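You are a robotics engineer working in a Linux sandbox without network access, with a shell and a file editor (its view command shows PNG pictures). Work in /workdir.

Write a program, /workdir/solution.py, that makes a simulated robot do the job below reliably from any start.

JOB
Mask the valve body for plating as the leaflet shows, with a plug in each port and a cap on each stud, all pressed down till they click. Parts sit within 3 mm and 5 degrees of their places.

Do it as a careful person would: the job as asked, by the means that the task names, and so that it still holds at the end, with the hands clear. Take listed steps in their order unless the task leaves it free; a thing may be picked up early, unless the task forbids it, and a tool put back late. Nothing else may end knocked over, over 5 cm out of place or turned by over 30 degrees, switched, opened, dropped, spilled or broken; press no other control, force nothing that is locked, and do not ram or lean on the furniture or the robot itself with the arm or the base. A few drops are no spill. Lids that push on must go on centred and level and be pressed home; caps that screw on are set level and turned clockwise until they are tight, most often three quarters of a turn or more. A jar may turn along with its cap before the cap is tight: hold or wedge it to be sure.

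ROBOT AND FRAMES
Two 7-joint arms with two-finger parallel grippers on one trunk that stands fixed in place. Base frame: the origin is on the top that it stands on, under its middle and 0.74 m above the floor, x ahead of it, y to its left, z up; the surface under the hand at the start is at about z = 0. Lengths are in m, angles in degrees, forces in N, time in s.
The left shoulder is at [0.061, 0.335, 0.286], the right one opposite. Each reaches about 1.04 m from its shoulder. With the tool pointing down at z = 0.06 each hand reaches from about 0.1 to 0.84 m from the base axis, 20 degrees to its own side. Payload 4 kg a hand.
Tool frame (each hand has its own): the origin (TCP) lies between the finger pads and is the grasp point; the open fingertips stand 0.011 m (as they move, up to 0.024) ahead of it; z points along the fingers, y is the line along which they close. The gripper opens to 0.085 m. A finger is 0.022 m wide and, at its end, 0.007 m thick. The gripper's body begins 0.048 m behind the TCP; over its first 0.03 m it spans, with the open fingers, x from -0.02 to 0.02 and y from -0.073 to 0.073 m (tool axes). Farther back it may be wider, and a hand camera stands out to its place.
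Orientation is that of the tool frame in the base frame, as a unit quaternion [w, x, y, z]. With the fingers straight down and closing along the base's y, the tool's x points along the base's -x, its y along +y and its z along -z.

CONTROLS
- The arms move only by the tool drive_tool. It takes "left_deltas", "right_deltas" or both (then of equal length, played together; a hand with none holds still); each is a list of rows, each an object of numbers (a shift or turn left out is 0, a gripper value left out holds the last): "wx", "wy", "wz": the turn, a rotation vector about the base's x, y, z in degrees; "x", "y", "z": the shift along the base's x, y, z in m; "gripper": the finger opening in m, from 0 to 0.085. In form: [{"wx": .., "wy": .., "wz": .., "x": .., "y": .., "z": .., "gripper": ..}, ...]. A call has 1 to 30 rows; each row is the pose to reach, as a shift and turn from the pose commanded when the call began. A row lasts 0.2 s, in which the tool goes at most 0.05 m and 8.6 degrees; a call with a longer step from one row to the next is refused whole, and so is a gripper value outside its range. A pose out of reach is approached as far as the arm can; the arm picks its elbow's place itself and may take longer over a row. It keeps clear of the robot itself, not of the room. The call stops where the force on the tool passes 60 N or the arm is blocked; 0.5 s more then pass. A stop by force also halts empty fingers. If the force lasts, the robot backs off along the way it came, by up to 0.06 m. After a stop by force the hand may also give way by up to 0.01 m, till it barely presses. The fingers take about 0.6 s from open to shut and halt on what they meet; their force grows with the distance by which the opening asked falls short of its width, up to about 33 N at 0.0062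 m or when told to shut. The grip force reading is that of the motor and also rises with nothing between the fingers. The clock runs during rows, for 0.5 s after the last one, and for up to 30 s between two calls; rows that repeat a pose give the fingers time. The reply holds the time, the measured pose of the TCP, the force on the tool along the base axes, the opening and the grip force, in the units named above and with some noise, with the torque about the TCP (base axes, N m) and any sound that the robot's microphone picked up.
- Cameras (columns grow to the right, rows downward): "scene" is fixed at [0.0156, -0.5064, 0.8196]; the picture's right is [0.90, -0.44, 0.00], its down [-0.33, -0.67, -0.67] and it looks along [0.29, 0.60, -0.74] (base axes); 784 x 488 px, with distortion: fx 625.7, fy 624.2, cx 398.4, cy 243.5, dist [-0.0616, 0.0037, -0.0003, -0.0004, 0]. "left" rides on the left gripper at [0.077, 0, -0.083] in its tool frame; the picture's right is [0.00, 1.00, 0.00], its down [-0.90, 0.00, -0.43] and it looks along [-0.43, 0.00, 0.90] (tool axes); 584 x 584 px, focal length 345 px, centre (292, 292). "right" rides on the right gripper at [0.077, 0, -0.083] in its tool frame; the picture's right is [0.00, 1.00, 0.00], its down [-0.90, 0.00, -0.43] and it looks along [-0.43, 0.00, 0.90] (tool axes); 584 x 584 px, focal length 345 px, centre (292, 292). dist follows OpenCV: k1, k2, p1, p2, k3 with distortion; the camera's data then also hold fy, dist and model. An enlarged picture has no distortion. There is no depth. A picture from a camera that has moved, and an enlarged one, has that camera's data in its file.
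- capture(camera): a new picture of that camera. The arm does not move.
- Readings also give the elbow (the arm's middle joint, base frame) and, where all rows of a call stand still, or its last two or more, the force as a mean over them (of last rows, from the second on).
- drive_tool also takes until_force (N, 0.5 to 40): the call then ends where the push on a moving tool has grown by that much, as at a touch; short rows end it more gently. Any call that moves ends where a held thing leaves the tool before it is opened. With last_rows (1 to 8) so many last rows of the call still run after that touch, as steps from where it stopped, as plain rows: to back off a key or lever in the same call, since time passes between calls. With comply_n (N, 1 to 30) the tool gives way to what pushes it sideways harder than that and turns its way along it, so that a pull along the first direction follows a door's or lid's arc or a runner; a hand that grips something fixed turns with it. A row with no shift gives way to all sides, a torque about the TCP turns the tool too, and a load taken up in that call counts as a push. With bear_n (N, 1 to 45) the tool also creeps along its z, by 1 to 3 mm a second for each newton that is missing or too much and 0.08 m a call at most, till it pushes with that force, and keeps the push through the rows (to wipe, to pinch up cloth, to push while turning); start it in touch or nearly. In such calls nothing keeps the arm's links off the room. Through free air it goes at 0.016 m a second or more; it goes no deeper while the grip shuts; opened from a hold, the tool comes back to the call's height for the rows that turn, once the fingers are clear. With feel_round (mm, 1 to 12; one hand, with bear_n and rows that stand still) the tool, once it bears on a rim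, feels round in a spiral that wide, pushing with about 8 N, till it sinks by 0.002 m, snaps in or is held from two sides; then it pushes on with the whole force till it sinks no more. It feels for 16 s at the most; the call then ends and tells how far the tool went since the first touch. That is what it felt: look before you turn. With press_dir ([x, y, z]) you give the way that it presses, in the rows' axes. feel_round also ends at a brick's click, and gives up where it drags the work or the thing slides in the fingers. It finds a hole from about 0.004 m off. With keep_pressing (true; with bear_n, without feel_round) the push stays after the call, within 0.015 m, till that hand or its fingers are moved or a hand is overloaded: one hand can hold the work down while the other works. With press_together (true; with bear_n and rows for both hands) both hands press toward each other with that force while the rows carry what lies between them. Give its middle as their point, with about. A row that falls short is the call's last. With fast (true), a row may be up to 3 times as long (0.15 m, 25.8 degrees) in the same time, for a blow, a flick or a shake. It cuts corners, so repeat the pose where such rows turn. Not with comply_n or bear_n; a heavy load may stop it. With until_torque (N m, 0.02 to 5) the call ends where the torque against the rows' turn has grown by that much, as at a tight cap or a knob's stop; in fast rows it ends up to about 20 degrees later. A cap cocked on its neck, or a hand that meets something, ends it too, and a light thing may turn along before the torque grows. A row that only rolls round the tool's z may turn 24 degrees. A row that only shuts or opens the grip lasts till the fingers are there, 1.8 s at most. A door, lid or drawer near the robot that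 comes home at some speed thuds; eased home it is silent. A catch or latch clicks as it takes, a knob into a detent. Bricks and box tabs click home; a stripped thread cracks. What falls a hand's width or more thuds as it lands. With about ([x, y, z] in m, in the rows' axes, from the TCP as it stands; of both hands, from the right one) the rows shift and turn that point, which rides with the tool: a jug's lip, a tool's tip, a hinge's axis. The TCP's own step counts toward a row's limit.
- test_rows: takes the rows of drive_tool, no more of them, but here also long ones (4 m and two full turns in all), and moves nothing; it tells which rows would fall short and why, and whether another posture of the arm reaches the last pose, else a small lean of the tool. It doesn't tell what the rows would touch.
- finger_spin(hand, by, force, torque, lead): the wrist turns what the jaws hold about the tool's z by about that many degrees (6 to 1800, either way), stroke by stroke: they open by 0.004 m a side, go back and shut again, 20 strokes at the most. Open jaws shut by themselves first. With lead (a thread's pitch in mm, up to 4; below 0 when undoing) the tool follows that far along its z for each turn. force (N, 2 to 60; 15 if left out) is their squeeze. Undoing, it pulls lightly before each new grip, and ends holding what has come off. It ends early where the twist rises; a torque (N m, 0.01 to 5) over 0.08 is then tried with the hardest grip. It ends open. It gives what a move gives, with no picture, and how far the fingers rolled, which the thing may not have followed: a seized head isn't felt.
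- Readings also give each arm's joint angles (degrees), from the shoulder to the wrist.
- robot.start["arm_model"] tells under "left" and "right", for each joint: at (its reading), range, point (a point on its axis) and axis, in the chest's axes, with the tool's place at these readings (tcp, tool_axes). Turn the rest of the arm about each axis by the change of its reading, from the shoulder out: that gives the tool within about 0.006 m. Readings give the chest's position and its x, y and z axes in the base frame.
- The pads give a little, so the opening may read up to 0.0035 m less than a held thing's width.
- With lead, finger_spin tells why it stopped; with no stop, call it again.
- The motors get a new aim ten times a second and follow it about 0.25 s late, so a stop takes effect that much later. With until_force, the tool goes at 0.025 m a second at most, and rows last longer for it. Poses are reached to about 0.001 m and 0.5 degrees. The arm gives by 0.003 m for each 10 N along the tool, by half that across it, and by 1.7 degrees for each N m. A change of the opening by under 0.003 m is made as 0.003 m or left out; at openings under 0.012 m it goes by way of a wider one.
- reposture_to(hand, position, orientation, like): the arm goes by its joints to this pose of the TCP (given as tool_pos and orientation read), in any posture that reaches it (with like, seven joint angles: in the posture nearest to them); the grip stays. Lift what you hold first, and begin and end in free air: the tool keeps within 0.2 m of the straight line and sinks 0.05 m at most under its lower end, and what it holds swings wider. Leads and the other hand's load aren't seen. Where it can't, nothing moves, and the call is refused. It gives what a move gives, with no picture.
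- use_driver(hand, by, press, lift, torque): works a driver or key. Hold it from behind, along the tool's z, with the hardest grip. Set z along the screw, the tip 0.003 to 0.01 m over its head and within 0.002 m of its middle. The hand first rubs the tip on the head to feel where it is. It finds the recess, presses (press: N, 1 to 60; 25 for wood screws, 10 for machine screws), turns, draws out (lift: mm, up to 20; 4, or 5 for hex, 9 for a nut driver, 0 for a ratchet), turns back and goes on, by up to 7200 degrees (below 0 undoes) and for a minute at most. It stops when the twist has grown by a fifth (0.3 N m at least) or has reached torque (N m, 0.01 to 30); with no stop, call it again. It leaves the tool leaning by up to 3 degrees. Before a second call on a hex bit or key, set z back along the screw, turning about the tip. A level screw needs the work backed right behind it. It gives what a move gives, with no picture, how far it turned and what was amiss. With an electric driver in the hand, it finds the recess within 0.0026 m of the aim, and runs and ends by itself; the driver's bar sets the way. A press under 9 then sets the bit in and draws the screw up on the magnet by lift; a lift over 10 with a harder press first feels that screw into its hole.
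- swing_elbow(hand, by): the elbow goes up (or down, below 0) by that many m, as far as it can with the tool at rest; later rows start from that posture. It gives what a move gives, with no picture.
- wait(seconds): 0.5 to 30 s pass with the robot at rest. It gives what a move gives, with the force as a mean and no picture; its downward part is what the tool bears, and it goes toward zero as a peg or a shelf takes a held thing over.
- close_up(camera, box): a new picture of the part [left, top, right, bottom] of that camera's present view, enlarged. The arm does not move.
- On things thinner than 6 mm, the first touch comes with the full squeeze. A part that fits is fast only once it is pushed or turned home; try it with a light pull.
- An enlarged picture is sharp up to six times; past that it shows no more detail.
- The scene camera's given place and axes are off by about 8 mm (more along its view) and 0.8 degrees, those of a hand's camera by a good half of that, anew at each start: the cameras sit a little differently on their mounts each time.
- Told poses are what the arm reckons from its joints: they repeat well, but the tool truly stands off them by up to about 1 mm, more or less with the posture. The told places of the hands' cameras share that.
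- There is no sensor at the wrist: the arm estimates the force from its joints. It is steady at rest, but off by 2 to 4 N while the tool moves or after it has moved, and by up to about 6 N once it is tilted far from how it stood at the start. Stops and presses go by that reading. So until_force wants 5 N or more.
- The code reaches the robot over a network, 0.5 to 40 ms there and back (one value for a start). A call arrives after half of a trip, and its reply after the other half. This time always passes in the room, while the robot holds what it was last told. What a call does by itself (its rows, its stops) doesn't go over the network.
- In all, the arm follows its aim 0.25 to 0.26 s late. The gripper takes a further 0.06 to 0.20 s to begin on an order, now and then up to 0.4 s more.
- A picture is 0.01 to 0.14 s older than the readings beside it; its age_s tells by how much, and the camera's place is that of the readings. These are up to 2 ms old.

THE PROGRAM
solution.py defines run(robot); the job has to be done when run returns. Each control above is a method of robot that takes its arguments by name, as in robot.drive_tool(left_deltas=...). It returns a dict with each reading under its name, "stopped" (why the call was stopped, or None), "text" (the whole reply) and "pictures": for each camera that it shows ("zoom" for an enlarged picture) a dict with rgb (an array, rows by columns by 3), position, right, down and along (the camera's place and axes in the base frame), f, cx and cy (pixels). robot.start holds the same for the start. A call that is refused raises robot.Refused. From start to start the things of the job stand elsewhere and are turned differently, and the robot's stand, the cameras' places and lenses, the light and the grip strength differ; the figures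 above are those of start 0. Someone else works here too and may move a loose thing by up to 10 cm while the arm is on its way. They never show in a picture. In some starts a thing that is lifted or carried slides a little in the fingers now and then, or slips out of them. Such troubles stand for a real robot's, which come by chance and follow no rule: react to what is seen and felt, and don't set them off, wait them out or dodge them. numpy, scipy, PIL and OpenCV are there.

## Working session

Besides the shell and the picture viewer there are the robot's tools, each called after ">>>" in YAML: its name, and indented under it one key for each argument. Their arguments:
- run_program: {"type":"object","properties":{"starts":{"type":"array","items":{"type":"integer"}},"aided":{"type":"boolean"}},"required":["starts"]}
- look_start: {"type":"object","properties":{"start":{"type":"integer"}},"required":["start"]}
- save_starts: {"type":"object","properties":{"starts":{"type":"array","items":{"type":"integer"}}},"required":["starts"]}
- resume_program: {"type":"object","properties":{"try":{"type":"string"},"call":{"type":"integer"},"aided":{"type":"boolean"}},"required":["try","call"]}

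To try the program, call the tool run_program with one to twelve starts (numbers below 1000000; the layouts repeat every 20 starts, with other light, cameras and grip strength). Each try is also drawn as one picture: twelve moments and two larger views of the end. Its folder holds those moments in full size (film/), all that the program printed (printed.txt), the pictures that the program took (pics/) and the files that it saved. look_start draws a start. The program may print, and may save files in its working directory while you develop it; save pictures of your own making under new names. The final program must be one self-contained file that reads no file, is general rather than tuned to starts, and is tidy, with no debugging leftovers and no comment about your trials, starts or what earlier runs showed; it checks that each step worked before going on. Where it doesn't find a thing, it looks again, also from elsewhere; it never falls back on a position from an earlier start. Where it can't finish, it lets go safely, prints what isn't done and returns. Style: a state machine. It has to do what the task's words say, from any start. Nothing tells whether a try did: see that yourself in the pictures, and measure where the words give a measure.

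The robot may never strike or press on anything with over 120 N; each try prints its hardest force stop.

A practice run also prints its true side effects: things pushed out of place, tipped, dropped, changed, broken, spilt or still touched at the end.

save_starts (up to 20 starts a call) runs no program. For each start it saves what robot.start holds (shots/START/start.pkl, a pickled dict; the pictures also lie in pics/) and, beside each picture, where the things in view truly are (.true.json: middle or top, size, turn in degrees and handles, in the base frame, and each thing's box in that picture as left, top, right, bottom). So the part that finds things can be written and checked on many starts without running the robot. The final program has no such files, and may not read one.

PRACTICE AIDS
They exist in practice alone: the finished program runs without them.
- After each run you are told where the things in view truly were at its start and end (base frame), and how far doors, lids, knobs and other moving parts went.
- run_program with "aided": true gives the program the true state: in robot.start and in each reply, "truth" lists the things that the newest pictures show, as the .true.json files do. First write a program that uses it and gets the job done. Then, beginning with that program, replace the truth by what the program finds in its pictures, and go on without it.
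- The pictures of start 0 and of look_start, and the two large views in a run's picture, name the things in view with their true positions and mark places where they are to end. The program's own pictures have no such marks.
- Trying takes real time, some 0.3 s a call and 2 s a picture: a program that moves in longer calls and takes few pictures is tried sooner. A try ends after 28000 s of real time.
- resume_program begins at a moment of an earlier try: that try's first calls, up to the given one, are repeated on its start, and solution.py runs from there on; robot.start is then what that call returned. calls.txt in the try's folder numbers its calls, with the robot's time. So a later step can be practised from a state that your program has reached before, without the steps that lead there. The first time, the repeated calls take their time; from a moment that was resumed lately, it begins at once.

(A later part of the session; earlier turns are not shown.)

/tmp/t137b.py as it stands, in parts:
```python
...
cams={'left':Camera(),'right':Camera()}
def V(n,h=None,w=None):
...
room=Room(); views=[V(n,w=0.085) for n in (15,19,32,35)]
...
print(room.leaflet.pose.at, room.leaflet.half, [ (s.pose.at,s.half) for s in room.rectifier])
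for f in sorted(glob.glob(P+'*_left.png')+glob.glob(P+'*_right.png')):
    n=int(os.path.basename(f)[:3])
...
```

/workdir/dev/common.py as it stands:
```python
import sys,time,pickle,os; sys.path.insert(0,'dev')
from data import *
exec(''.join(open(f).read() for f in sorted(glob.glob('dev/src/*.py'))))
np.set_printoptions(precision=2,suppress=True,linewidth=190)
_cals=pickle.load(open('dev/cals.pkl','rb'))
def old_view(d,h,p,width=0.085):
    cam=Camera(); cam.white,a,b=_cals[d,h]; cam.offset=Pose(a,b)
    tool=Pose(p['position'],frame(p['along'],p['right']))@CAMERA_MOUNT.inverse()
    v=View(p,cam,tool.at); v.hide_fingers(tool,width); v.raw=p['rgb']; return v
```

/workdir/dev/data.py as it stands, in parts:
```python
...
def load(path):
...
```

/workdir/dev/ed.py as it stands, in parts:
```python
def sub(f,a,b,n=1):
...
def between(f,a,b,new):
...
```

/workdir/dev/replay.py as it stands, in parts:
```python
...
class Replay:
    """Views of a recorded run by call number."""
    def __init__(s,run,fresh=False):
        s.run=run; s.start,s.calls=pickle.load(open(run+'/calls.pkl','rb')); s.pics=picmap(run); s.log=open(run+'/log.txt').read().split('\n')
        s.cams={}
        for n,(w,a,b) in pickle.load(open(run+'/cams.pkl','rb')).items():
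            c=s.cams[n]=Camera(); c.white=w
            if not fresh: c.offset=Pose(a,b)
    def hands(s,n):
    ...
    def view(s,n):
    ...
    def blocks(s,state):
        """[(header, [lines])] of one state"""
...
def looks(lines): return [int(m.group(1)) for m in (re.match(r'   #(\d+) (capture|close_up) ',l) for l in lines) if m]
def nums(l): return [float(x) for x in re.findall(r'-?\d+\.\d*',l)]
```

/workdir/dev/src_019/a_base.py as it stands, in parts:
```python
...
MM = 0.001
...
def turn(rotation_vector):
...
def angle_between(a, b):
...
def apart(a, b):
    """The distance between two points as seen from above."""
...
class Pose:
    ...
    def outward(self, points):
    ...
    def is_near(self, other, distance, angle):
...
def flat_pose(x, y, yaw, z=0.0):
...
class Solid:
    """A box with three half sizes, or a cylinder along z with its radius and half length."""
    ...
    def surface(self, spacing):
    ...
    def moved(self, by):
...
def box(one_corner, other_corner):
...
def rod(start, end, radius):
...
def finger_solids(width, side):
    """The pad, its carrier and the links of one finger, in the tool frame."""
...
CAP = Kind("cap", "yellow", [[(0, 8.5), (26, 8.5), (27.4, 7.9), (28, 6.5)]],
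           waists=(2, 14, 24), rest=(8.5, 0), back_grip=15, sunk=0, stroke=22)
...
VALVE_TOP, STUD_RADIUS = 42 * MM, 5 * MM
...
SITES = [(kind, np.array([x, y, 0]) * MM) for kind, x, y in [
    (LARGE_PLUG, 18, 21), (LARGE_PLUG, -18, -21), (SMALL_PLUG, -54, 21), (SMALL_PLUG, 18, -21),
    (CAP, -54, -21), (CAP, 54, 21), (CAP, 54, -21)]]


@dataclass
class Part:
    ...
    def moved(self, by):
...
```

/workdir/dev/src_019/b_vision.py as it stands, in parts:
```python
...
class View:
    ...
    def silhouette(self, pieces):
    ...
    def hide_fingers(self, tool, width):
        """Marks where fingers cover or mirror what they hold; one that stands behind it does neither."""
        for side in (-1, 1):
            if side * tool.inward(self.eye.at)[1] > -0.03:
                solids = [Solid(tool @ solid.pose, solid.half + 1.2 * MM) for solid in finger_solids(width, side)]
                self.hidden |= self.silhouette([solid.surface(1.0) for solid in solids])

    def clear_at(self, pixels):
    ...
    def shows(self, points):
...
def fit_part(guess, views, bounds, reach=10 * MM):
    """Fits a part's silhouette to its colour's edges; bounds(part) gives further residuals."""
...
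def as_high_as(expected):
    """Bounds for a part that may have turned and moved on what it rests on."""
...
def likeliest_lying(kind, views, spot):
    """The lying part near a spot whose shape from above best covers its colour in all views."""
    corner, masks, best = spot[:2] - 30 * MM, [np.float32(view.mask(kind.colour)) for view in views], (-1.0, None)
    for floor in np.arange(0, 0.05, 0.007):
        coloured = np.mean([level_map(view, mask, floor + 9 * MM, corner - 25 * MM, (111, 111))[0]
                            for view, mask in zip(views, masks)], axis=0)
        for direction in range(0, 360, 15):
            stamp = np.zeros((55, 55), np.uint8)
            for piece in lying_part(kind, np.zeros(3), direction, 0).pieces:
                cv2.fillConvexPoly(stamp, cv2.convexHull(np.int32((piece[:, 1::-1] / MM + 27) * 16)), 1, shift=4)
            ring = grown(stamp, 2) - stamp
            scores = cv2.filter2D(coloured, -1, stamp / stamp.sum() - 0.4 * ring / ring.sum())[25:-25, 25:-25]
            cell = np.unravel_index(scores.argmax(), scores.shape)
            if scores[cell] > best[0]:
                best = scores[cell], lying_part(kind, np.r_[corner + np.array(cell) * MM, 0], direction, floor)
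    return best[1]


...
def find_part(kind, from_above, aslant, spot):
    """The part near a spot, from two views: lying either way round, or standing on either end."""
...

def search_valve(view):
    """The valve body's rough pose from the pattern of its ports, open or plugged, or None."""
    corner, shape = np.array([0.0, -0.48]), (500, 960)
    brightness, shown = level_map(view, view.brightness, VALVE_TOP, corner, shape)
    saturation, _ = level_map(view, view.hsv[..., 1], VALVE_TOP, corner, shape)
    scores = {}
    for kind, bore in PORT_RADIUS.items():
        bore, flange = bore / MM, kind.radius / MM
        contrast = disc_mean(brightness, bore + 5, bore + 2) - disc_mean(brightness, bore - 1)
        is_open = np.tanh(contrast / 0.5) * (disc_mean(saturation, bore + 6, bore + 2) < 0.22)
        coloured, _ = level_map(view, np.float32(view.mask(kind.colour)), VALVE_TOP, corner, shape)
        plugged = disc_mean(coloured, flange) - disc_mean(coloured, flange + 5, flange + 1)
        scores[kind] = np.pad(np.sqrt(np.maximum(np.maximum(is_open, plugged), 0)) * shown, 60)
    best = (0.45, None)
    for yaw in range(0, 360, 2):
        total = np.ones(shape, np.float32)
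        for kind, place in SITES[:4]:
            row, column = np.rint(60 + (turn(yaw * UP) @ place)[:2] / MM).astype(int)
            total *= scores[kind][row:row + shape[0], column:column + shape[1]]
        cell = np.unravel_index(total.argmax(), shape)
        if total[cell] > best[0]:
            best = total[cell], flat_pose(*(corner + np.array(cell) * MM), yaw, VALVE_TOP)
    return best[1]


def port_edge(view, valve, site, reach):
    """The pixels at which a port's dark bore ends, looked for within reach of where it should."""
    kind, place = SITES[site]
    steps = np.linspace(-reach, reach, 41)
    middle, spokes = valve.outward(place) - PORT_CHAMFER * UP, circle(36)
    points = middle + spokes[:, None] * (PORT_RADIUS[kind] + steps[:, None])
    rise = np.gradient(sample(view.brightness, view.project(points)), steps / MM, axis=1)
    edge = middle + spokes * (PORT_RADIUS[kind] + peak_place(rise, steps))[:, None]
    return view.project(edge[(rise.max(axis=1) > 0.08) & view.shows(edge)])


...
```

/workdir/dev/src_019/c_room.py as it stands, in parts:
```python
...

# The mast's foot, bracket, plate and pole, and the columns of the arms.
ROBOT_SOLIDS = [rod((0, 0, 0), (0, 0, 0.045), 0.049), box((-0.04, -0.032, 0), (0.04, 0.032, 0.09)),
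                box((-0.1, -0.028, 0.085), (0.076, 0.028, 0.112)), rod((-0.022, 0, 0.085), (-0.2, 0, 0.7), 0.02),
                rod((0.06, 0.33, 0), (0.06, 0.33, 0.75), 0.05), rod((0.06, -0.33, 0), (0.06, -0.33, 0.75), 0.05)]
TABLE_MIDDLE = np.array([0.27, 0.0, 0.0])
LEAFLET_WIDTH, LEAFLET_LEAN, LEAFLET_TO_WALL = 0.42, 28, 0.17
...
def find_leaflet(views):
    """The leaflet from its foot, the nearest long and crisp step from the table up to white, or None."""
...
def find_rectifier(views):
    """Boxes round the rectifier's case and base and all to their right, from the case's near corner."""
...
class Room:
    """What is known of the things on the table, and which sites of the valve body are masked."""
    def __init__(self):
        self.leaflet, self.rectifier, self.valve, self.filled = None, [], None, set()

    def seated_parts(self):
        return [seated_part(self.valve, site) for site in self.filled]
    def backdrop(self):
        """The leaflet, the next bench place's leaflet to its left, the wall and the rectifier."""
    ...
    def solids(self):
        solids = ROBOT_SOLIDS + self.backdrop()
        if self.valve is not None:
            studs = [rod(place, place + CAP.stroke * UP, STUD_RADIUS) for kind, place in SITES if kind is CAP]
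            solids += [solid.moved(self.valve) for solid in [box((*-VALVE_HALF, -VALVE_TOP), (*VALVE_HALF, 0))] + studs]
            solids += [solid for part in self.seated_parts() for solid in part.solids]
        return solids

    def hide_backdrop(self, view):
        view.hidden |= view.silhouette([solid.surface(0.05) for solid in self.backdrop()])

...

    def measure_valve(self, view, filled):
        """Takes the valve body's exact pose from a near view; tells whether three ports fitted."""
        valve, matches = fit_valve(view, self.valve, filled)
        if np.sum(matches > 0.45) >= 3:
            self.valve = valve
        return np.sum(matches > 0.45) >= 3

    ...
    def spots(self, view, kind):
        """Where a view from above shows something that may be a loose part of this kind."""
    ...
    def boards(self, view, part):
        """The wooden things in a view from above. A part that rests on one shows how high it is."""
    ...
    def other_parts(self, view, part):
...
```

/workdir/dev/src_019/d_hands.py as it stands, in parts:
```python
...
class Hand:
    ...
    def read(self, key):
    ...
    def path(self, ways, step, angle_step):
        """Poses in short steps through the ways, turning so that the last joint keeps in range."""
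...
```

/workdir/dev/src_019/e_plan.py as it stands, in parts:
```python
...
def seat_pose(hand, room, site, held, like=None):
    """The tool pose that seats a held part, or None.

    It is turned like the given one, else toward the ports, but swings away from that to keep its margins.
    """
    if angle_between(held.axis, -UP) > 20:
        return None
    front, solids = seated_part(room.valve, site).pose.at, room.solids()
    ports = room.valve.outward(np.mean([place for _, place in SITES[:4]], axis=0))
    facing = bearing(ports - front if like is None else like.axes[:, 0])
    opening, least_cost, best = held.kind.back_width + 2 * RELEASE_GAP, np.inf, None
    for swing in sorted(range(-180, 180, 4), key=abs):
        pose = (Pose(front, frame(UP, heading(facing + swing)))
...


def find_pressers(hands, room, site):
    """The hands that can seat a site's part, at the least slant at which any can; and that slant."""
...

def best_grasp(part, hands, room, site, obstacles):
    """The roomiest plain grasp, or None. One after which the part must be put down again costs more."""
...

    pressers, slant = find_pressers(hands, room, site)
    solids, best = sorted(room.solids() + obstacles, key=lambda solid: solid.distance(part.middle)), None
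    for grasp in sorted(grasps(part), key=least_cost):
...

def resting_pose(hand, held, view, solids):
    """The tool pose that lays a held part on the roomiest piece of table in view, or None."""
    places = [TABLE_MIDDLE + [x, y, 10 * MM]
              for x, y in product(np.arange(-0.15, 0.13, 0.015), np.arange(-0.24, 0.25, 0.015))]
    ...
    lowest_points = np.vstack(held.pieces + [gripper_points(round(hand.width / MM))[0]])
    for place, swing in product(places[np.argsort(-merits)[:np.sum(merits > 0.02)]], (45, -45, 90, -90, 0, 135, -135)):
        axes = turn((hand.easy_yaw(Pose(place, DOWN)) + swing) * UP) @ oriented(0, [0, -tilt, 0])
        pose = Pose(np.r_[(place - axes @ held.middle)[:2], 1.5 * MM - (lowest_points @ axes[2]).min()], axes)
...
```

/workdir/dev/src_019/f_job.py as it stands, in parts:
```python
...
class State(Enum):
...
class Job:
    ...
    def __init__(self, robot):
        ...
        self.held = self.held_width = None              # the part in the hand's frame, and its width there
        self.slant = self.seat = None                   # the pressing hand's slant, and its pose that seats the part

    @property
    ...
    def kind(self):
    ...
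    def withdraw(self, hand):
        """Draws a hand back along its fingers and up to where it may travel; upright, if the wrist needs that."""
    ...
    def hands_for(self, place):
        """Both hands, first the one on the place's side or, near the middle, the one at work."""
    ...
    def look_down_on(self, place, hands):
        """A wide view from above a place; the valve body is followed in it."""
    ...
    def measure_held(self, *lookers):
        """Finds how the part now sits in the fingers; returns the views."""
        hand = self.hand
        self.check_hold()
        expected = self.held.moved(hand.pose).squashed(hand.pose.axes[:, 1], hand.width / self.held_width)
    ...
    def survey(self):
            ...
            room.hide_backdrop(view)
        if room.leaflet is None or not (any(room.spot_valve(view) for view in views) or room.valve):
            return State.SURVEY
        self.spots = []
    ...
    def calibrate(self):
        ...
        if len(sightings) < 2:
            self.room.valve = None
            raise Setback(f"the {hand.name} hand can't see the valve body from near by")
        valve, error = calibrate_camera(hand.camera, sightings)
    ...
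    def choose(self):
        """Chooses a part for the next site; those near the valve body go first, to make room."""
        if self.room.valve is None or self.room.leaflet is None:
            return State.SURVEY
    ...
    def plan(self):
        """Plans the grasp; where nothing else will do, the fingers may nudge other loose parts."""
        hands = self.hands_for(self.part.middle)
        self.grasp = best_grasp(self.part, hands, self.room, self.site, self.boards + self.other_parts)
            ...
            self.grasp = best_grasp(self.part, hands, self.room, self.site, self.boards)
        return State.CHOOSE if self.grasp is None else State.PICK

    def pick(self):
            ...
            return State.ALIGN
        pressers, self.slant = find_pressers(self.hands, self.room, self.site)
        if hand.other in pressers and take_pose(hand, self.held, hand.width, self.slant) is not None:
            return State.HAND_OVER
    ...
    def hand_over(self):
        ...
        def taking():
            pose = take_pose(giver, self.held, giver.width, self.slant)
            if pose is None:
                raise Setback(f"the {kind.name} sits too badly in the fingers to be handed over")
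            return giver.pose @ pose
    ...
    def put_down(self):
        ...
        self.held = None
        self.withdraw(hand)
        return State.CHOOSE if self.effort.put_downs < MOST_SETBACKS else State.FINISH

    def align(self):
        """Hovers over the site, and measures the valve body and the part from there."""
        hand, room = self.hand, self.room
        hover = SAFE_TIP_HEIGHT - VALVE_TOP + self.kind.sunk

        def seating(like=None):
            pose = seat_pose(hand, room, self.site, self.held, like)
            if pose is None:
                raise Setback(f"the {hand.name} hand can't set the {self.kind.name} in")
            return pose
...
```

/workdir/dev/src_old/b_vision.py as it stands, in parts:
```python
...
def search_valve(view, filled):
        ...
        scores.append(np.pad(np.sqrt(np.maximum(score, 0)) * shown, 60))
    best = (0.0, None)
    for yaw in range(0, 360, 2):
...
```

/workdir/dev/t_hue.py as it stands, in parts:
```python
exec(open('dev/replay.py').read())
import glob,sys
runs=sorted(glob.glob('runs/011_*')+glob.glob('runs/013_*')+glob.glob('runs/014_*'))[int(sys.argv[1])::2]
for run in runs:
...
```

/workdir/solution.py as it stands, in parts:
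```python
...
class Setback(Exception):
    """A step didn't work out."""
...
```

View /tmp/m.png

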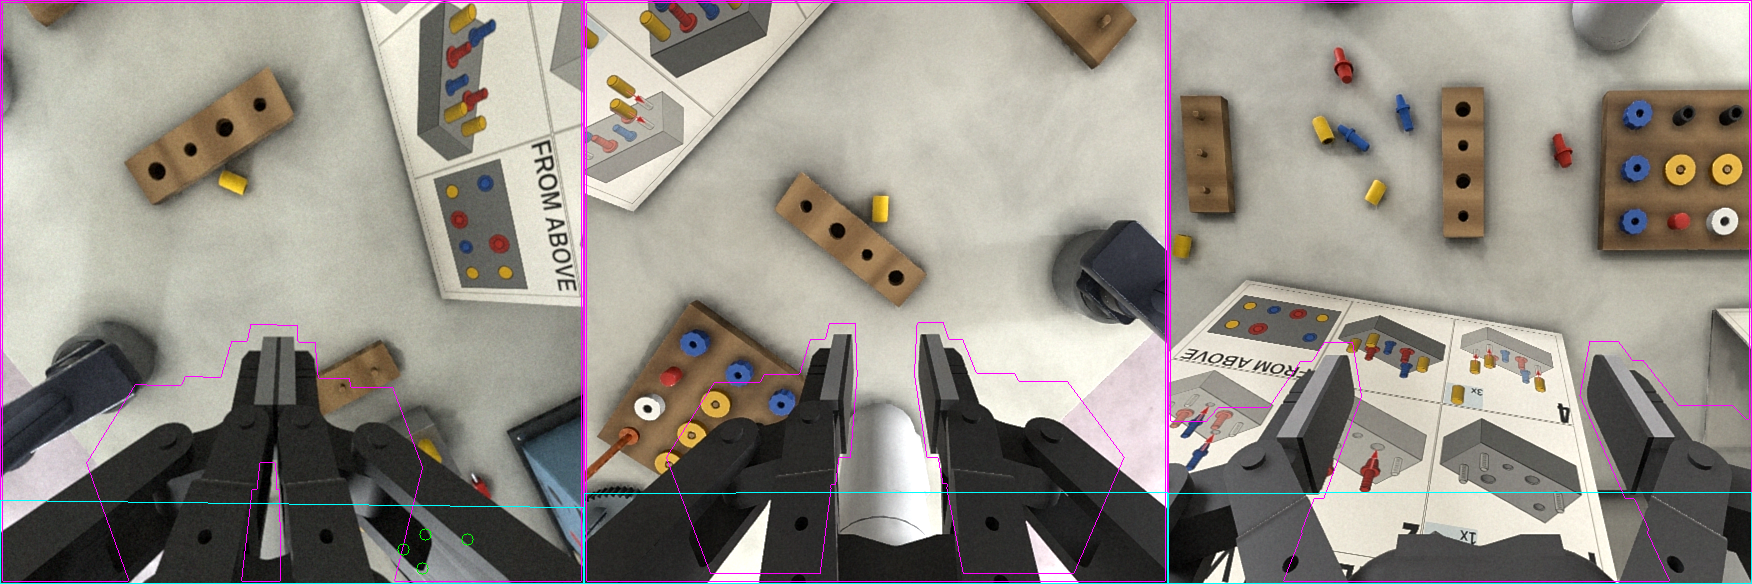

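```bash
cd /workdir; cat > dev/t_valve_scores.py <<'E'
exec(open('dev/replay.py').read())
cv2.setNumThreads(1)
src=open('dev/src_019/b_vision.py').read(); s=src[src.index('def search_valve'):src.index('def port_edge')].replace('best = (0.45, None)','best = (0.0, None)').replace('return best[1]','return best').replace('search_valve','sv2'); exec(s)
runs=[r for r in sorted(glob.glob('runs/01[679]_*')+glob.glob('runs/011_*')+glob.glob('runs/022_*')) if os.path.exists(r+'/cams.pkl')]
out=[]
for run in runs[int(sys.argv[1])::2]:
  try:
    r=Replay(run); room=Room(); views=[r.view(n) for n in looks(r.blocks('SURVEY')[0][1])]
    room.leaflet=find_leaflet(views); room.rectifier=find_rectifier(views)
    t=nums([l for l in r.log if l.startswith('VALVE')][0]); true=flat_pose(t[0]*MM,t[1]*MM,t[3],VALVE_TOP)
    for n,(name,k,_) in enumerate(r.calls,1):
        if name!='capture': continue
        v=r.view(n); room.hide_backdrop(v); h=r.hands(n)[k['camera']]; row=[run,n,h.width]
        for new in (0,1):
            if new:
                for side in (-1,1): v.hidden|=v.silhouette([box((-0.02,side*h.width/2,-0.03),(0.02,side*0.073,-0.08)).moved(h.pose).surface(0.02)])
            sc,p=sv2(v); row+=[float(sc),p is not None and bool(p.is_near(true,0.015,10)),None if p is None else p.at[:2]]
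        row.append(bool(v.shows(true.outward([pl for _,pl in SITES[:4]])).all())); out.append(row)
  except Exception as e: print(run,repr(e))
  pickle.dump(out,open('/tmp/vs%s.pkl'%sys.argv[1],'wb'))
E
ls dev/src_019; export OMP_NUM_THREADS=1 OPENBLAS_NUM_THREADS=1; (timeout 560 python3 dev/t_valve_scores.py 0 & timeout 560 python3 dev/t_valve_scores.py 1; wait); cat > /tmp/vs.py <<'E'
import pickle,numpy as np
np.set_printoptions(precision=2,suppress=True,linewidth=200)
o=pickle.load(open('/tmp/vs0.pkl','rb'))+pickle.load(open('/tmp/vs1.pkl','rb')); print(len(o),len({r[0] for r in o}))
for nm,i in (('old',3),('new',6)):
    f=sorted([r for r in o if not r[i+1]],key=lambda r:-r[i]); t=sorted(r[i] for r in o if r[i+1])
    print(nm,'false top',np.array([r[i] for r in f[:15]])); print('  true n',len(t),'low',np.array(t[:25]),'pct',np.percentile(t,[10,25,50]))
    for r in f[:6]: print('   ',r[0],r[1],round(r[2],3),r[i+2],r[9])
print('shown but missed',[(r[0],r[1],round(r[6],2),r[7]) for r in o if r[9] and (not r[7] or r[6]<0.45)])
E
python3 /tmp/vs.py
```

```text
a_base.py
b_vision.py
c_room.py
d_hands.py
e_plan.py
f_job.py
923 51
old false top [0.47 0.45 0.43 0.42 0.42 0.41 0.41 0.41 0.4  0.4  0.4  0.4  0.4  0.4  0.39]
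  true n 594 low [0.18 0.21 0.23 0.24 0.27 0.28 0.3  0.31 0.36 0.36 0.37 0.37 0.4  0.42 0.44 0.46 0.47 0.48 0.54 0.56 0.57 0.58 0.58 0.58 0.58] pct [0.64 0.7  0.84]
    runs/016_start42 108 0.037 [0.05 0.04] False
    runs/017_start65 28 0.085 [0.04 0.05] False
    runs/011_start33 24 0.085 [0.04 0.05] False
    runs/017_start66 27 0.085 [0.03 0.05] False
    runs/019_start95 28 0.085 [0.04 0.05] False
    runs/016_start56 27 0.085 [0.04 0.05] False
new false top [0.47 0.45 0.43 0.42 0.42 0.41 0.41 0.41 0.4  0.4  0.4  0.4  0.4  0.4  0.39]
  true n 595 low [0.18 0.21 0.23 0.24 0.25 0.27 0.28 0.3  0.31 0.36 0.36 0.37 0.37 0.4  0.42 0.44 0.46 0.47 0.48 0.54 0.56 0.57 0.58 0.58 0.58] pct [0.64 0.7  0.84]
    runs/016_start42 108 0.037 [0.05 0.04] False
    runs/017_start65 28 0.085 [0.04 0.05] False
    runs/011_start33 24 0.085 [0.04 0.05] False
    runs/017_start66 27 0.085 [0.03 0.05] False
    runs/019_start95 28 0.085 [0.04 0.05] False
    runs/016_start56 27 0.085 [0.04 0.05] False
shown but missed [('runs/016_start42', 137, 0.18, False), ('runs/019_start70', 256, 0.27, True)]
```

```bash
cd /workdir; cat > /tmp/vs2.py <<'E'
exec(open('dev/t_valve_scores.py').read().split('runs=[')[0])
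o=pickle.load(open('/tmp/vs0.pkl','rb'))+pickle.load(open('/tmp/vs1.pkl','rb'))
todo=[r for r in o if not r[7] and r[6]>0.27]; print(len(todo)); last=None; res=[]
for row in todo:
    if row[0]!=last:
        last=row[0]; r=Replay(last); room=Room(); views=[r.view(n) for n in looks(r.blocks('SURVEY')[0][1])]
        room.leaflet=find_leaflet(views); room.rectifier=find_rectifier(views)
    n=row[1]; v=r.view(n); room.hide_backdrop(v); h=r.hands(n)[r.calls[n-1][1]['camera']]
    for side in (-1,1): v.hidden|=v.silhouette([box((-0.02,side*h.width/2,-0.03),(0.02,side*0.073,-0.08)).moved(h.pose).surface(0.02)])
    v.hidden|=v.silhouette([s.surface(0.05) for s in ROBOT_SOLIDS[:4]])
    sc,p=sv2(v); res.append((round(float(sc),2),round(row[6],2),last,n,p.at[:2]))
for x in sorted(res,key=lambda x:-x[0])[:20]: print(x)
E
OMP_NUM_THREADS=1 python3 /tmp/vs2.py; grep -n "search_valve\|^!!\|VALVE" runs/016_start42/log.txt | head -30
```

```text
63
(0.34, 0.38, 'runs/011_start24', 24, array([ 0.26, -0.1 ]))
(0.3, 0.3, 'runs/011_start23', 52, array([ 0.2 , -0.11]))
(0.29, 0.38, 'runs/017_start64', 28, array([ 0.26, -0.1 ]))
(0.29, 0.29, 'runs/017_start77', 61, array([ 0.19, -0.29]))
(0.29, 0.29, 'runs/022_start157', 250, array([0.04, 0.25]))
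(0.27, 0.43, 'runs/011_start33', 24, array([ 0.14, -0.04]))
(0.26, 0.36, 'runs/019_start67', 26, array([ 0.33, -0.06]))
(0.23, 0.41, 'runs/017_start75', 28, array([ 0.2 , -0.07]))
(0.22, 0.42, 'runs/017_start66', 27, array([ 0.21, -0.46]))
(0.22, 0.36, 'runs/019_start71', 28, array([ 0.29, -0.1 ]))
(0.22, 0.36, 'runs/019_start74', 28, array([ 0.31, -0.06]))
(0.21, 0.36, 'runs/016_start54', 28, array([ 0.31, -0.06]))
(0.21, 0.31, 'runs/019_start69', 15, array([0.24, 0.1 ]))
(0.2, 0.38, 'runs/011_start26', 323, array([0.28, 0.09]))
(0.19, 0.42, 'runs/019_start95', 28, array([ 0.21, -0.07]))
(0.18, 0.33, 'runs/016_start55', 28, array([ 0.22, -0.11]))
(0.17, 0.38, 'runs/011_start26', 22, array([ 0.13, -0.33]))
(0.16, 0.47, 'runs/016_start42', 108, array([ 0.21, -0.09]))
(0.16, 0.4, 'runs/017_start66', 334, array([0.29, 0.1 ]))
(0.16, 0.35, 'runs/011_start27', 22, array([ 0.36, -0.1 ]))
33:   search_valve [ 243. -114.   42.] yaw -52.0 (0.5s)
39:   search_valve [ 235. -122.   42.] yaw -52.0 (0.5s)
42:   search_valve [ 235. -123.   42.] yaw -52.0 (0.5s)
45:   search_valve [ 237. -120.   42.] yaw -52.0 (0.5s)
48:   search_valve [ 240. -122.   42.] yaw -52.0 (0.5s)
70:   search_valve [ 235. -122.   42.] yaw -52.0 (0.5s)
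73:   search_valve [ 237. -122.   42.] yaw -52.0 (0.5s)
76:   search_valve [ 235. -123.   42.] yaw -52.0 (0.5s)
79:   search_valve [ 237. -126.   42.] yaw -52.0 (0.5s)
103:   search_valve [ 237. -121.   42.] yaw -52.0 (0.5s)
180:   search_valve [50. 40. 42.] yaw 90.0 (0.4s)
190:   search_valve None (0.4s)
224:   search_valve None (0.4s)
234:   search_valve [ 238. -123.   42.] yaw -54.0 (0.4s)
257:!! SETBACK pick Setback the right hand didn't get hold of the large plug
266:   search_valve None (0.5s)
269:   search_valve None (0.5s)
285:   search_valve [ 238. -122.   42.] yaw -54.0 (0.4s)
368:   search_valve None (0.4s)
448:   search_valve None (0.5s)
522:   search_valve [ 239. -121.   42.] yaw -52.0 (0.5s)
605:   search_valve [ 238. -123.   42.] yaw -52.0 (0.5s)
636:   search_valve None (0.5s)
646:   search_valve [ 237. -123.   42.] yaw -52.0 (0.5s)
730:   search_valve None (0.5s)
815:VALVE [ 236.97 -122.18   42.  ] yaw -52.2 filled {0, 1, 2, 3, 4, 5, 6}
```

```bash
cd /workdir; sed -n 330,460p dev/src/b_vision.py; cat dev/ed.py; cat dev/inject.py
```

```text
    def edge(site, reach):
        if site not in filled:
            return port_edge(view, valve, site, reach)
        pixels = view.outline(SITES[site][0].colour, seated_part(valve, site).middle + 6 * MM * UP, 24 * MM)
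        return thinned(pixels[np.abs(errors(valve, site, pixels)) < 2 * reach], 40)

    for reach in (3.5 * MM, 2 * MM, 1.5 * MM):
        edges = [edge(site, reach) for site in range(4)]
        if sum(len(pixels) for pixels in edges) < 20:
            return guess, np.zeros(4)

        def residuals(change):
            pose = valve @ flat_pose(change[0] * MM, change[1] * MM, change[2])
            return soften(np.concatenate([errors(pose, *item) for item in enumerate(edges)]), reach / 6)

        x, y, yaw = least_squares(residuals, np.zeros(3), method="lm", xtol=1e-4, ftol=1e-4).x
        valve = valve @ flat_pose(x * MM, y * MM, yaw)
    return valve, np.array([np.sum(np.abs(errors(valve, site, pixels)) < 0.7 * MM) / max(len(pixels), 36)
                            for site, pixels in enumerate(edges)])


def covered(view, valve, site):
    """The share of a seated part's silhouette that has the part's colour."""
    part = seated_part(valve, site)
    pieces = [np.maximum(piece, [-np.inf, -np.inf, valve.at[2]]) for piece in part.pieces]
    inside = (view.silhouette(pieces) > 0) & (view.hidden == 0)
    return view.mask(part.kind.colour)[inside].mean() if inside.any() else None


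def stands_in_site(view, valve, site):
    """Whether a part stands upright in its site, be it pressed home or not."""
    seated = seated_part(valve, site)

    def bounds(part):
        return np.r_[part.axis[:2] / 0.02, (part.middle - seated.middle) / np.array([0.3, 0.3, 3]) / MM]

    return fit_part(seated, [view], bounds).match > 0.6


def calibrate_camera(camera, sightings):
    """Finds the camera's offset that makes its views of the open ports agree.

    sightings holds each view with the valve body's rough pose as seen in it. Returns the valve
    body's pose and the largest typical error of a view.
    """
    views, guesses = zip(*sightings)
    start, values = guesses[-1], np.zeros(10)

    def unpack(values):
        return (Pose(values[:3] * MM, turn(values[3:6])),
                start @ flat_pose(values[6] * MM, values[7] * MM, values[8], values[9] * MM))

    def errors(values):
        offset, valve = unpack(values)
        return [np.concatenate([port_errors(view, valve, site, pixels, view.told @ offset)
                                for site, pixels in enumerate(ports)])
                for view, ports in zip(views, edges)]

    def residuals(values, scale):
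        expected = np.r_[values[:3] / 5, values[3:6] / 0.5, values[9] / 0.7]
        return np.r_[0.3 * soften(np.concatenate(errors(values)), scale), expected]

    for scales in [(4 * MM, 1 * MM), (1 * MM, 0.3 * MM), (0.3 * MM,)]:
        fits = [fit_valve(view, guess, set())[0] for view, guess in zip(views, guesses)]
        edges = [[port_edge(view, fit, site, 2 * MM) for site in range(4)] for view, fit in zip(views, fits)]
        for scale in scales:
            values = least_squares(residuals, values, args=(scale,), method="lm").x
        camera.offset, valve = unpack(values)
        guesses = [valve] * len(views)
    return valve, max(np.median(np.abs(each)) for each in errors(values))
def sub(f,a,b,n=1):
    p='dev/src/'+f; s=open(p).read(); assert s.count(a)==n,(f,a,s.count(a))
    open(p,'w').write(s.replace(a,b))
def between(f,a,b,new):
    p='dev/src/'+f; s=open(p).read(); i=s.index(a); j=s.index(b,i) if b else len(s)
    open(p,'w').write(s[:i]+new+s[j:])

# ================= fault injection (development only) =================
_rng = np.random.default_rng()
_left = {'drop': 4, 'valve': 3}
_job = []
_init = Job.__init__
def _init2(job, robot): _init(job, robot); _job.append(job)
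Job.__init__ = _init2
_travel = Hand.travel
def _travel2(hand, goal):
    job = _job[0]
    if job.held is not None and hand is job.hand and hand.holds and _left['drop'] and _rng.random() < 0.22:
        _left['drop'] -= 1
        poses = hand.path([goal], 0.03, 30); mid = poses[_rng.integers(len(poses))]
        if _travel(hand, mid):
            P('** INJECT drop at', _pose(hand.pose))
            hand.grip(hand.width + 0.008); hand.grip(0)
            raise Setback('injected: the held thing left the tool')
    return _travel(hand, goal)
Hand.travel = _travel2
def _shift(job, most):
    v = job.room.valve
    for _ in range(50):
        d = heading(_rng.uniform(0, 360)) * _rng.uniform(0.01, most)
        new = Pose(v.at + d, turn(_rng.uniform(-40, 40) * UP) @ v.axes)
        if 0.17 < new.at[0] < 0.33 and abs(new.at[1]) < 0.2: break
    else: return None
    _left['valve'] -= 1; P('** INJECT valve belief', _pose(v), '->', _pose(new)); job.room.valve = new
    return new @ v.inverse()
_align, _press = Job.align, Job.press
def _align2(job):
    if _left['valve'] and _rng.random() < 0.15: _shift(job, 0.1)
    return _align(job)
def _press2(job):
    if _left['valve'] and _rng.random() < 0.2:
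        by = _shift(job, 0.06)
        if by is not None:
            job.seat = by @ job.seat; job.hand.go(job.seat.raised(SAFE_TIP_HEIGHT - VALVE_TOP + job.kind.sunk))
    return _press(job)
Job.align, Job.press = _align2, _press2
_left['flip'] = 1; _flip = [False]
_faces, _inspect = faces_right_way, Job.inspect
def faces_right_way(cap, views): return _faces(cap, views) != _flip[0]
def _inspect2(job):
    _flip[0] = bool(job.spot.kind is CAP and _left['flip'] and _rng.random() < 0.5)
    if _flip[0]: _left['flip'] -= 1; P('** INJECT flip')
    return _inspect(job)
Job.inspect = _inspect2
```

```bash
cd /workdir; cat > /tmp/e1.py <<'E'
import sys; sys.path.insert(0,'dev')
from ed import *
sub('b_vision.py','''                solids = [Solid(tool @ solid.pose, solid.half + 1.2 * MM) for solid in finger_solids(width, side)]
                self.hidden |= self.silhouette([solid.surface(1.0) for solid in solids])
''','''                solids = [Solid(solid.pose, solid.half + 1.2 * MM) for solid in finger_solids(width, side)]
                outer_link = box((-0.02, side * width / 2, -0.03), (0.02, side * 0.073, -0.08))
                self.hidden |= self.silhouette([solid.moved(tool).surface(1.0) for solid in solids + [outer_link]])
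''')
sub('a_base.py','''    (CAP, -54, -21), (CAP, 54, 21), (CAP, 54, -21)]]
''','''    (CAP, -54, -21), (CAP, 54, 21), (CAP, 54, -21)]]
PORT_PLACES = np.array([place for kind, place in SITES if kind is not CAP])
''')
between('c_room.py',"# The mast's foot","TABLE_MIDDLE",'''# The mast's foot, bracket, plate and pole, and the columns of the arms.
MAST = [rod((0, 0, 0), (0, 0, 0.045), 0.049), box((-0.04, -0.032, 0), (0.04, 0.032, 0.09)),
        box((-0.1, -0.028, 0.085), (0.076, 0.028, 0.112)), rod((-0.022, 0, 0.085), (-0.2, 0, 0.7), 0.02)]
COLUMNS = [rod((0.06, y, 0), (0.06, y, 0.75), 0.05) for y in (0.33, -0.33)]
''')
sub('c_room.py','solids = ROBOT_SOLIDS + self.backdrop()','solids = MAST + COLUMNS + self.backdrop()')
sub('c_room.py','''[], None, set()
''','''[], None, set()
        self.valve_in_doubt = True
''')
between('c_room.py','    def hide_backdrop','    def measure_valve','''    def hide_fixtures(self, view):
        view.hidden |= view.silhouette([solid.surface(0.05) for solid in MAST + self.backdrop()])

    def spot_valve(self, view):
        """Tells whether a view shows the valve body, and follows it if it has moved.

        A sighting far from its place counts only if that place is in the view too, or in doubt.
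        """
        seen = search_valve(view)
        if seen is None or not (self.valve_in_doubt or apart(seen.at, self.valve.at) < 0.03
                                or view.shows(self.valve.outward(PORT_PLACES)).all()):
            return False
        if self.valve is None or not seen.is_near(self.valve, 3 * MM, 4):
            self.valve = seen
        self.valve_in_doubt = False
        return True

''')
sub('e_plan.py','room.valve.outward(np.mean([place for _, place in SITES[:4]], axis=0))','room.valve.outward(PORT_PLACES.mean(axis=0))')
sub('e_plan.py','def best_grasp(part, hands, room, site, obstacles):','def best_grasp(part, hands, pressers, slant, obstacles):')
sub('e_plan.py','''    pressers, slant = find_pressers(hands, room, site)
    solids, best = sorted(room.solids() + obstacles, key=''','''    solids, best = sorted(obstacles, key=''')
sub('e_plan.py','''def resting_pose(hand, held, view, solids):
    """The tool pose that lays a held part on the roomiest piece of table in view, or None."""
''','''def resting_pose(hand, held, view, solids, attempt):
    """The tool pose that lays a held part on the roomiest piece of table in view, or None.

    Each further attempt turns it another way.
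    """
''')
sub('e_plan.py','''    for place, swing in product(places[np.argsort(-merits)[:np.sum(merits > 0.02)]], (45, -45, 90, -90, 0, 135, -135)):
''','''    swings = np.roll([45, -45, 90, -90, 0, 135, -135], -attempt)
    for place, swing in product(places[np.argsort(-merits)[:np.sum(merits > 0.02)]], swings):
''')
sub('f_job.py','hide_backdrop','hide_fixtures',2)
sub('f_job.py','''        self.slant = self.seat = None                   # the pressing hand's slant, and its pose that seats the part
''','''        self.pressers, self.slant = [], 0               # the hands that can seat it, and at what slant
        self.seat = None                                # the pose that does so
''')
sub('f_job.py','''        if room.leaflet is None or not (any(room.spot_valve(view) for view in views) or room.valve):
''','''        if room.leaflet is None or not any(room.spot_valve(view) for view in views) and room.valve_in_doubt:
''')
sub('f_job.py','''            self.room.valve = None
''','''            self.room.valve_in_doubt = True
''')
sub('f_job.py','if self.room.valve is None or self.room.leaflet is None:','if self.room.valve_in_doubt or self.room.leaflet is None:')
between('f_job.py','        hands = self.hands_for(self.part.middle)','        return State.CHOOSE if self.grasp','''        self.pressers, self.slant = find_pressers(self.hands, self.room, self.site)
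        if not self.pressers:
            self.room.valve_in_doubt = True
            raise Setback(f"no hand reaches the {self.kind.name}'s site")
        hands, solids = self.hands_for(self.part.middle), self.room.solids() + self.boards
        self.grasp = best_grasp(self.part, hands, self.pressers, self.slant, solids + self.other_parts)
        if self.grasp is None and self.spot.visits > 1:
            self.grasp = best_grasp(self.part, hands, self.pressers, self.slant, solids)
''')
sub('f_job.py','''        pressers, self.slant = find_pressers(self.hands, self.room, self.site)
        if hand.other in pressers and''','''        if hand.other in self.pressers and''')
between('f_job.py','''        hand = self.hand
        self.effort.put_downs += 1''','''        if pose is None:
            raise Setback("there is no room to put''','''        hand, room = self.hand, self.room
        view, _ = self.look_down_on(TABLE_MIDDLE, [hand])
        part = self.held.moved(hand.pose)
        solids = room.solids() + room.boards(view, part) + room.other_parts(view, part)
        pose = resting_pose(hand, self.held, view, solids, self.effort.put_downs)
        self.effort.put_downs += 1
''')
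sub('f_job.py','''                self.withdraw(hand)
                if not any(self.look_down_on(''','''                self.withdraw(hand)
                room.valve_in_doubt = True
                if not any(self.look_down_on(''')
E
python3 /tmp/e1.py && dev/build.sh && diff dev/final_020.py solution.py; awk 'length>120' solution.py; python3 -m pyflakes solution.py 2>&1 | head
```

```text
235a236
> PORT_PLACES = np.array([place for kind, place in SITES if kind is not CAP])
368,369c369,371
<                 solids = [Solid(tool @ solid.pose, solid.half + 1.2 * MM) for solid in finger_solids(width, side)]
<                 self.hidden |= self.silhouette([solid.surface(1.0) for solid in solids])
---
>                 solids = [Solid(solid.pose, solid.half + 1.2 * MM) for solid in finger_solids(width, side)]
>                 outer_link = box((-0.02, side * width / 2, -0.03), (0.02, side * 0.073, -0.08))
>                 self.hidden |= self.silhouette([solid.moved(tool).surface(1.0) for solid in solids + [outer_link]])
708,710c710,712
< ROBOT_SOLIDS = [rod((0, 0, 0), (0, 0, 0.045), 0.049), box((-0.04, -0.032, 0), (0.04, 0.032, 0.09)),
<                 box((-0.1, -0.028, 0.085), (0.076, 0.028, 0.112)), rod((-0.022, 0, 0.085), (-0.2, 0, 0.7), 0.02),
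<                 rod((0.06, 0.33, 0), (0.06, 0.33, 0.75), 0.05), rod((0.06, -0.33, 0), (0.06, -0.33, 0.75), 0.05)]
---
> MAST = [rod((0, 0, 0), (0, 0, 0.045), 0.049), box((-0.04, -0.032, 0), (0.04, 0.032, 0.09)),
>         box((-0.1, -0.028, 0.085), (0.076, 0.028, 0.112)), rod((-0.022, 0, 0.085), (-0.2, 0, 0.7), 0.02)]
> COLUMNS = [rod((0.06, y, 0), (0.06, y, 0.75), 0.05) for y in (0.33, -0.33)]
762a765
>         self.valve_in_doubt = True
776c779
<         solids = ROBOT_SOLIDS + self.backdrop()
---
>         solids = MAST + COLUMNS + self.backdrop()
783,784c786,787
<     def hide_backdrop(self, view):
<         view.hidden |= view.silhouette([solid.surface(0.05) for solid in self.backdrop()])
---
>     def hide_fixtures(self, view):
>         view.hidden |= view.silhouette([solid.surface(0.05) for solid in MAST + self.backdrop()])
787c790,793
<         """Follows the valve body if a view shows it elsewhere; tells whether it shows it at all."""
---
>         """Tells whether a view shows the valve body, and follows it if it has moved.
> 
>         A sighting far from its place counts only if that place is in the view too, or in doubt.
>         """
789c795,798
<         if seen is not None and (self.valve is None or not seen.is_near(self.valve, 3 * MM, 4)):
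---
>         if seen is None or not (self.valve_in_doubt or apart(seen.at, self.valve.at) < 0.03
>                                 or view.shows(self.valve.outward(PORT_PLACES)).all()):
>             return False
>         if self.valve is None or not seen.is_near(self.valve, 3 * MM, 4):
791c800,801
<         return seen is not None
---
>         self.valve_in_doubt = False
>         return True
1078c1088
<     ports = room.valve.outward(np.mean([place for _, place in SITES[:4]], axis=0))
---
>     ports = room.valve.outward(PORT_PLACES.mean(axis=0))
1150c1160
< def best_grasp(part, hands, room, site, obstacles):
---
> def best_grasp(part, hands, pressers, slant, obstacles):
1156,1157c1166
<     pressers, slant = find_pressers(hands, room, site)
<     solids, best = sorted(room.solids() + obstacles, key=lambda solid: solid.distance(part.middle)), None
---
>     solids, best = sorted(obstacles, key=lambda solid: solid.distance(part.middle)), None
1177,1178c1186,1190
< def resting_pose(hand, held, view, solids):
<     """The tool pose that lays a held part on the roomiest piece of table in view, or None."""
---
> def resting_pose(hand, held, view, solids, attempt):
>     """The tool pose that lays a held part on the roomiest piece of table in view, or None.
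> 
>     Each further attempt turns it another way.
>     """
1186c1198,1199
<     for place, swing in product(places[np.argsort(-merits)[:np.sum(merits > 0.02)]], (45, -45, 90, -90, 0, 135, -135)):
---
>     swings = np.roll([45, -45, 90, -90, 0, 135, -135], -attempt)
>     for place, swing in product(places[np.argsort(-merits)[:np.sum(merits > 0.02)]], swings):
1256c1269,1270
<         self.slant = self.seat = None                   # the pressing hand's slant, and its pose that seats the part
---
>         self.pressers, self.slant = [], 0               # the hands that can seat it, and at what slant
>         self.seat = None                                # the pose that does so
1332c1346
<                 self.room.hide_backdrop(view)
---
>                 self.room.hide_fixtures(view)
1400,1401c1414,1415
<             room.hide_backdrop(view)
<         if room.leaflet is None or not (any(room.spot_valve(view) for view in views) or room.valve):
---
>             room.hide_fixtures(view)
>         if room.leaflet is None or not any(room.spot_valve(view) for view in views) and room.valve_in_doubt:
1428c1442
<             self.room.valve = None
---
>             self.room.valve_in_doubt = True
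1439c1453
<         if self.room.valve is None or self.room.leaflet is None:
---
>         if self.room.valve_in_doubt or self.room.leaflet is None:
1473,1474c1487,1492
<         hands = self.hands_for(self.part.middle)
<         self.grasp = best_grasp(self.part, hands, self.room, self.site, self.boards + self.other_parts)
---
>         self.pressers, self.slant = find_pressers(self.hands, self.room, self.site)
>         if not self.pressers:
>             self.room.valve_in_doubt = True
>             raise Setback(f"no hand reaches the {self.kind.name}'s site")
>         hands, solids = self.hands_for(self.part.middle), self.room.solids() + self.boards
>         self.grasp = best_grasp(self.part, hands, self.pressers, self.slant, solids + self.other_parts)
1476c1494
<             self.grasp = best_grasp(self.part, hands, self.room, self.site, self.boards)
---
>             self.grasp = best_grasp(self.part, hands, self.pressers, self.slant, solids)
1505,1506c1523
<         pressers, self.slant = find_pressers(self.hands, self.room, self.site)
<         if hand.other in pressers and take_pose(hand, self.held, hand.width, self.slant) is not None:
---
>         if hand.other in self.pressers and take_pose(hand, self.held, hand.width, self.slant) is not None:
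1540,1541c1557
<         hand = self.hand
<         self.effort.put_downs += 1
---
>         hand, room = self.hand, self.room
1544,1545c1560,1562
<         pose = resting_pose(hand, self.held, view,
<                             self.room.solids() + self.room.boards(view, part) + self.room.other_parts(view, part))
---
>         solids = room.solids() + room.boards(view, part) + room.other_parts(view, part)
>         pose = resting_pose(hand, self.held, view, solids, self.effort.put_downs)
>         self.effort.put_downs += 1
1582a1600
>                 room.valve_in_doubt = True
python3.13: No module named pyflakes
```

```bash
cd /workdir; cat > /tmp/t137h.py <<'E'
exec(open('/tmp/t137b.py').read().split('for f in sorted')[0].replace('hide_backdrop','hide_fixtures'))
for n,(w,a,b) in pickle.load(open('runs/022_start137/cams.pkl','rb')).items(): cams[n].offset=Pose(a,b)
np.set_printoptions(precision=4)
for n,a,b,c in [(509,510,512,516),(522,523,525,529)]:
    wide=V(n,w=0.028); room.hide_fixtures(wide); spot=room.spots(wide,CAP)
    part=find_part(CAP,V(a,'left'),V(b,'left'),spot[0]); print(part.middle,part.axis,part.match)
    for k in (a,b,c):
        seen=fit_part(part,[V(k,'left')],as_high_as(part)); print('  ',k,seen.middle,seen.axis,seen.match)
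E
python3 /tmp/t137h.py
```

```text
[0.58 0.05 0.09] [0.1  0.22 0.15] [(array([ 0.59, -0.78,  0.08]), array([0.21, 0.42, 0.08])), (array([ 0.58, -0.78,  0.01]), array([0.22, 0.42, 0.01]))]
[0.2437 0.1021 0.0086] [-0.595   0.8037  0.0084] 0.9873853211009174
   510 [0.2437 0.102  0.0086] [-0.5948  0.8039  0.0073] 1.0
   512 [0.2438 0.1021 0.0086] [-0.5952  0.8035  0.0087] 0.9747706422018348
   516 [0.2435 0.1027 0.0086] [-0.5967  0.8024  0.0073] 1.0
[0.2438 0.1021 0.0087] [-0.595   0.8036  0.0111] 0.9942528735632183
   523 [0.2438 0.1021 0.0086] [-0.5957  0.8032  0.0095] 1.0
   525 [0.2436 0.1022 0.0086] [-0.5939  0.8044  0.0119] 0.9885057471264368
   529 [0.2434 0.1027 0.0087] [-0.5967  0.8024  0.0101] 1.0
```

```bash
cd /workdir; cat > /tmp/t137i.py <<'E'
exec(open('/tmp/t137b.py').read().split('for f in sorted')[0].replace('hide_backdrop','hide_fixtures'))
for n,(w,a,b) in pickle.load(open('runs/022_start137/cams.pkl','rb')).items(): cams[n].offset=Pose(a,b)
np.set_printoptions(precision=4)
rng=np.random.default_rng(0); base=cams['left'].offset
for k in range(16):
    cams['left'].offset=base@Pose(rng.normal(size=3)*0.4*MM,turn(rng.normal(size=3)*0.08))
    wide=V(509,w=0.026); room.hide_fixtures(wide); spot=room.spots(wide,CAP)
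    part=find_part(CAP,V(510,'left',.026),V(512,'left',.026),spot[0])
    seen=fit_part(part,[V(516,'left',.029)],as_high_as(part)); print(part.middle,part.axis,'%.2f'%part.match,'| d %.1f ang %.1f m %.2f'%(apart(seen.middle,part.middle)*1e3,angle_between(seen.axis,part.axis),seen.match))
E
python3 /tmp/t137i.py
```

```text
[0.58 0.05 0.09] [0.1  0.22 0.15] [(array([ 0.59, -0.78,  0.08]), array([0.21, 0.42, 0.08])), (array([ 0.58, -0.78,  0.01]), array([0.22, 0.42, 0.01]))]
[0.2439 0.1022 0.0086] [-0.5944  0.8041  0.0101] 0.99 | d 0.6 ang 0.1 m 1.00
[0.243  0.1028 0.0086] [-0.5948  0.8038  0.0104] 0.99 | d 0.5 ang 0.1 m 1.00
[0.2446 0.103  0.0086] [-0.5952  0.8035  0.0084] 0.99 | d 0.5 ang 0.1 m 1.00
[0.2441 0.1019 0.0086] [-0.5944  0.8041  0.0089] 0.99 | d 1.0 ang 0.1 m 1.00
[0.2433 0.1024 0.0086] [-0.5946  0.8039  0.0106] 0.99 | d 0.5 ang 0.1 m 1.00
[0.2442 0.1019 0.0086] [-0.5946  0.8039  0.0089] 0.99 | d 0.8 ang 0.1 m 1.00
[0.2449 0.102  0.0087] [-0.593   0.8051  0.0129] 0.99 | d 0.8 ang 0.1 m 1.00
[0.2422 0.1016 0.0087] [-0.5931  0.805   0.0143] 0.99 | d 1.0 ang 0.2 m 1.00
[0.2424 0.1026 0.0087] [-0.5943  0.8042  0.012 ] 0.99 | d 0.5 ang 0.1 m 1.00
[0.2448 0.1027 0.0086] [-0.5954  0.8034  0.0065] 0.99 | d 0.8 ang 0.1 m 1.00
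[0.2438 0.1021 0.0086] [-0.5954  0.8034  0.0076] 0.99 | d 0.5 ang 0.1 m 1.00
[0.2421 0.1031 0.0087] [-0.5942  0.8042  0.0132] 0.99 | d 0.4 ang 0.1 m 1.00
[0.2432 0.1026 0.0087] [-0.5938  0.8045  0.0138] 0.99 | d 0.2 ang 0.1 m 1.00
[0.2433 0.1031 0.0086] [-0.5962  0.8028  0.0056] 0.99 | d 0.6 ang 0.1 m 1.00
[0.2446 0.1023 0.0087] [-0.593   0.8051  0.0132] 0.99 | d 0.8 ang 0.1 m 1.00
[0.243  0.1028 0.0087] [-0.5939  0.8044  0.0126] 0.99 | d 0.7 ang 0.2 m 1.00
```

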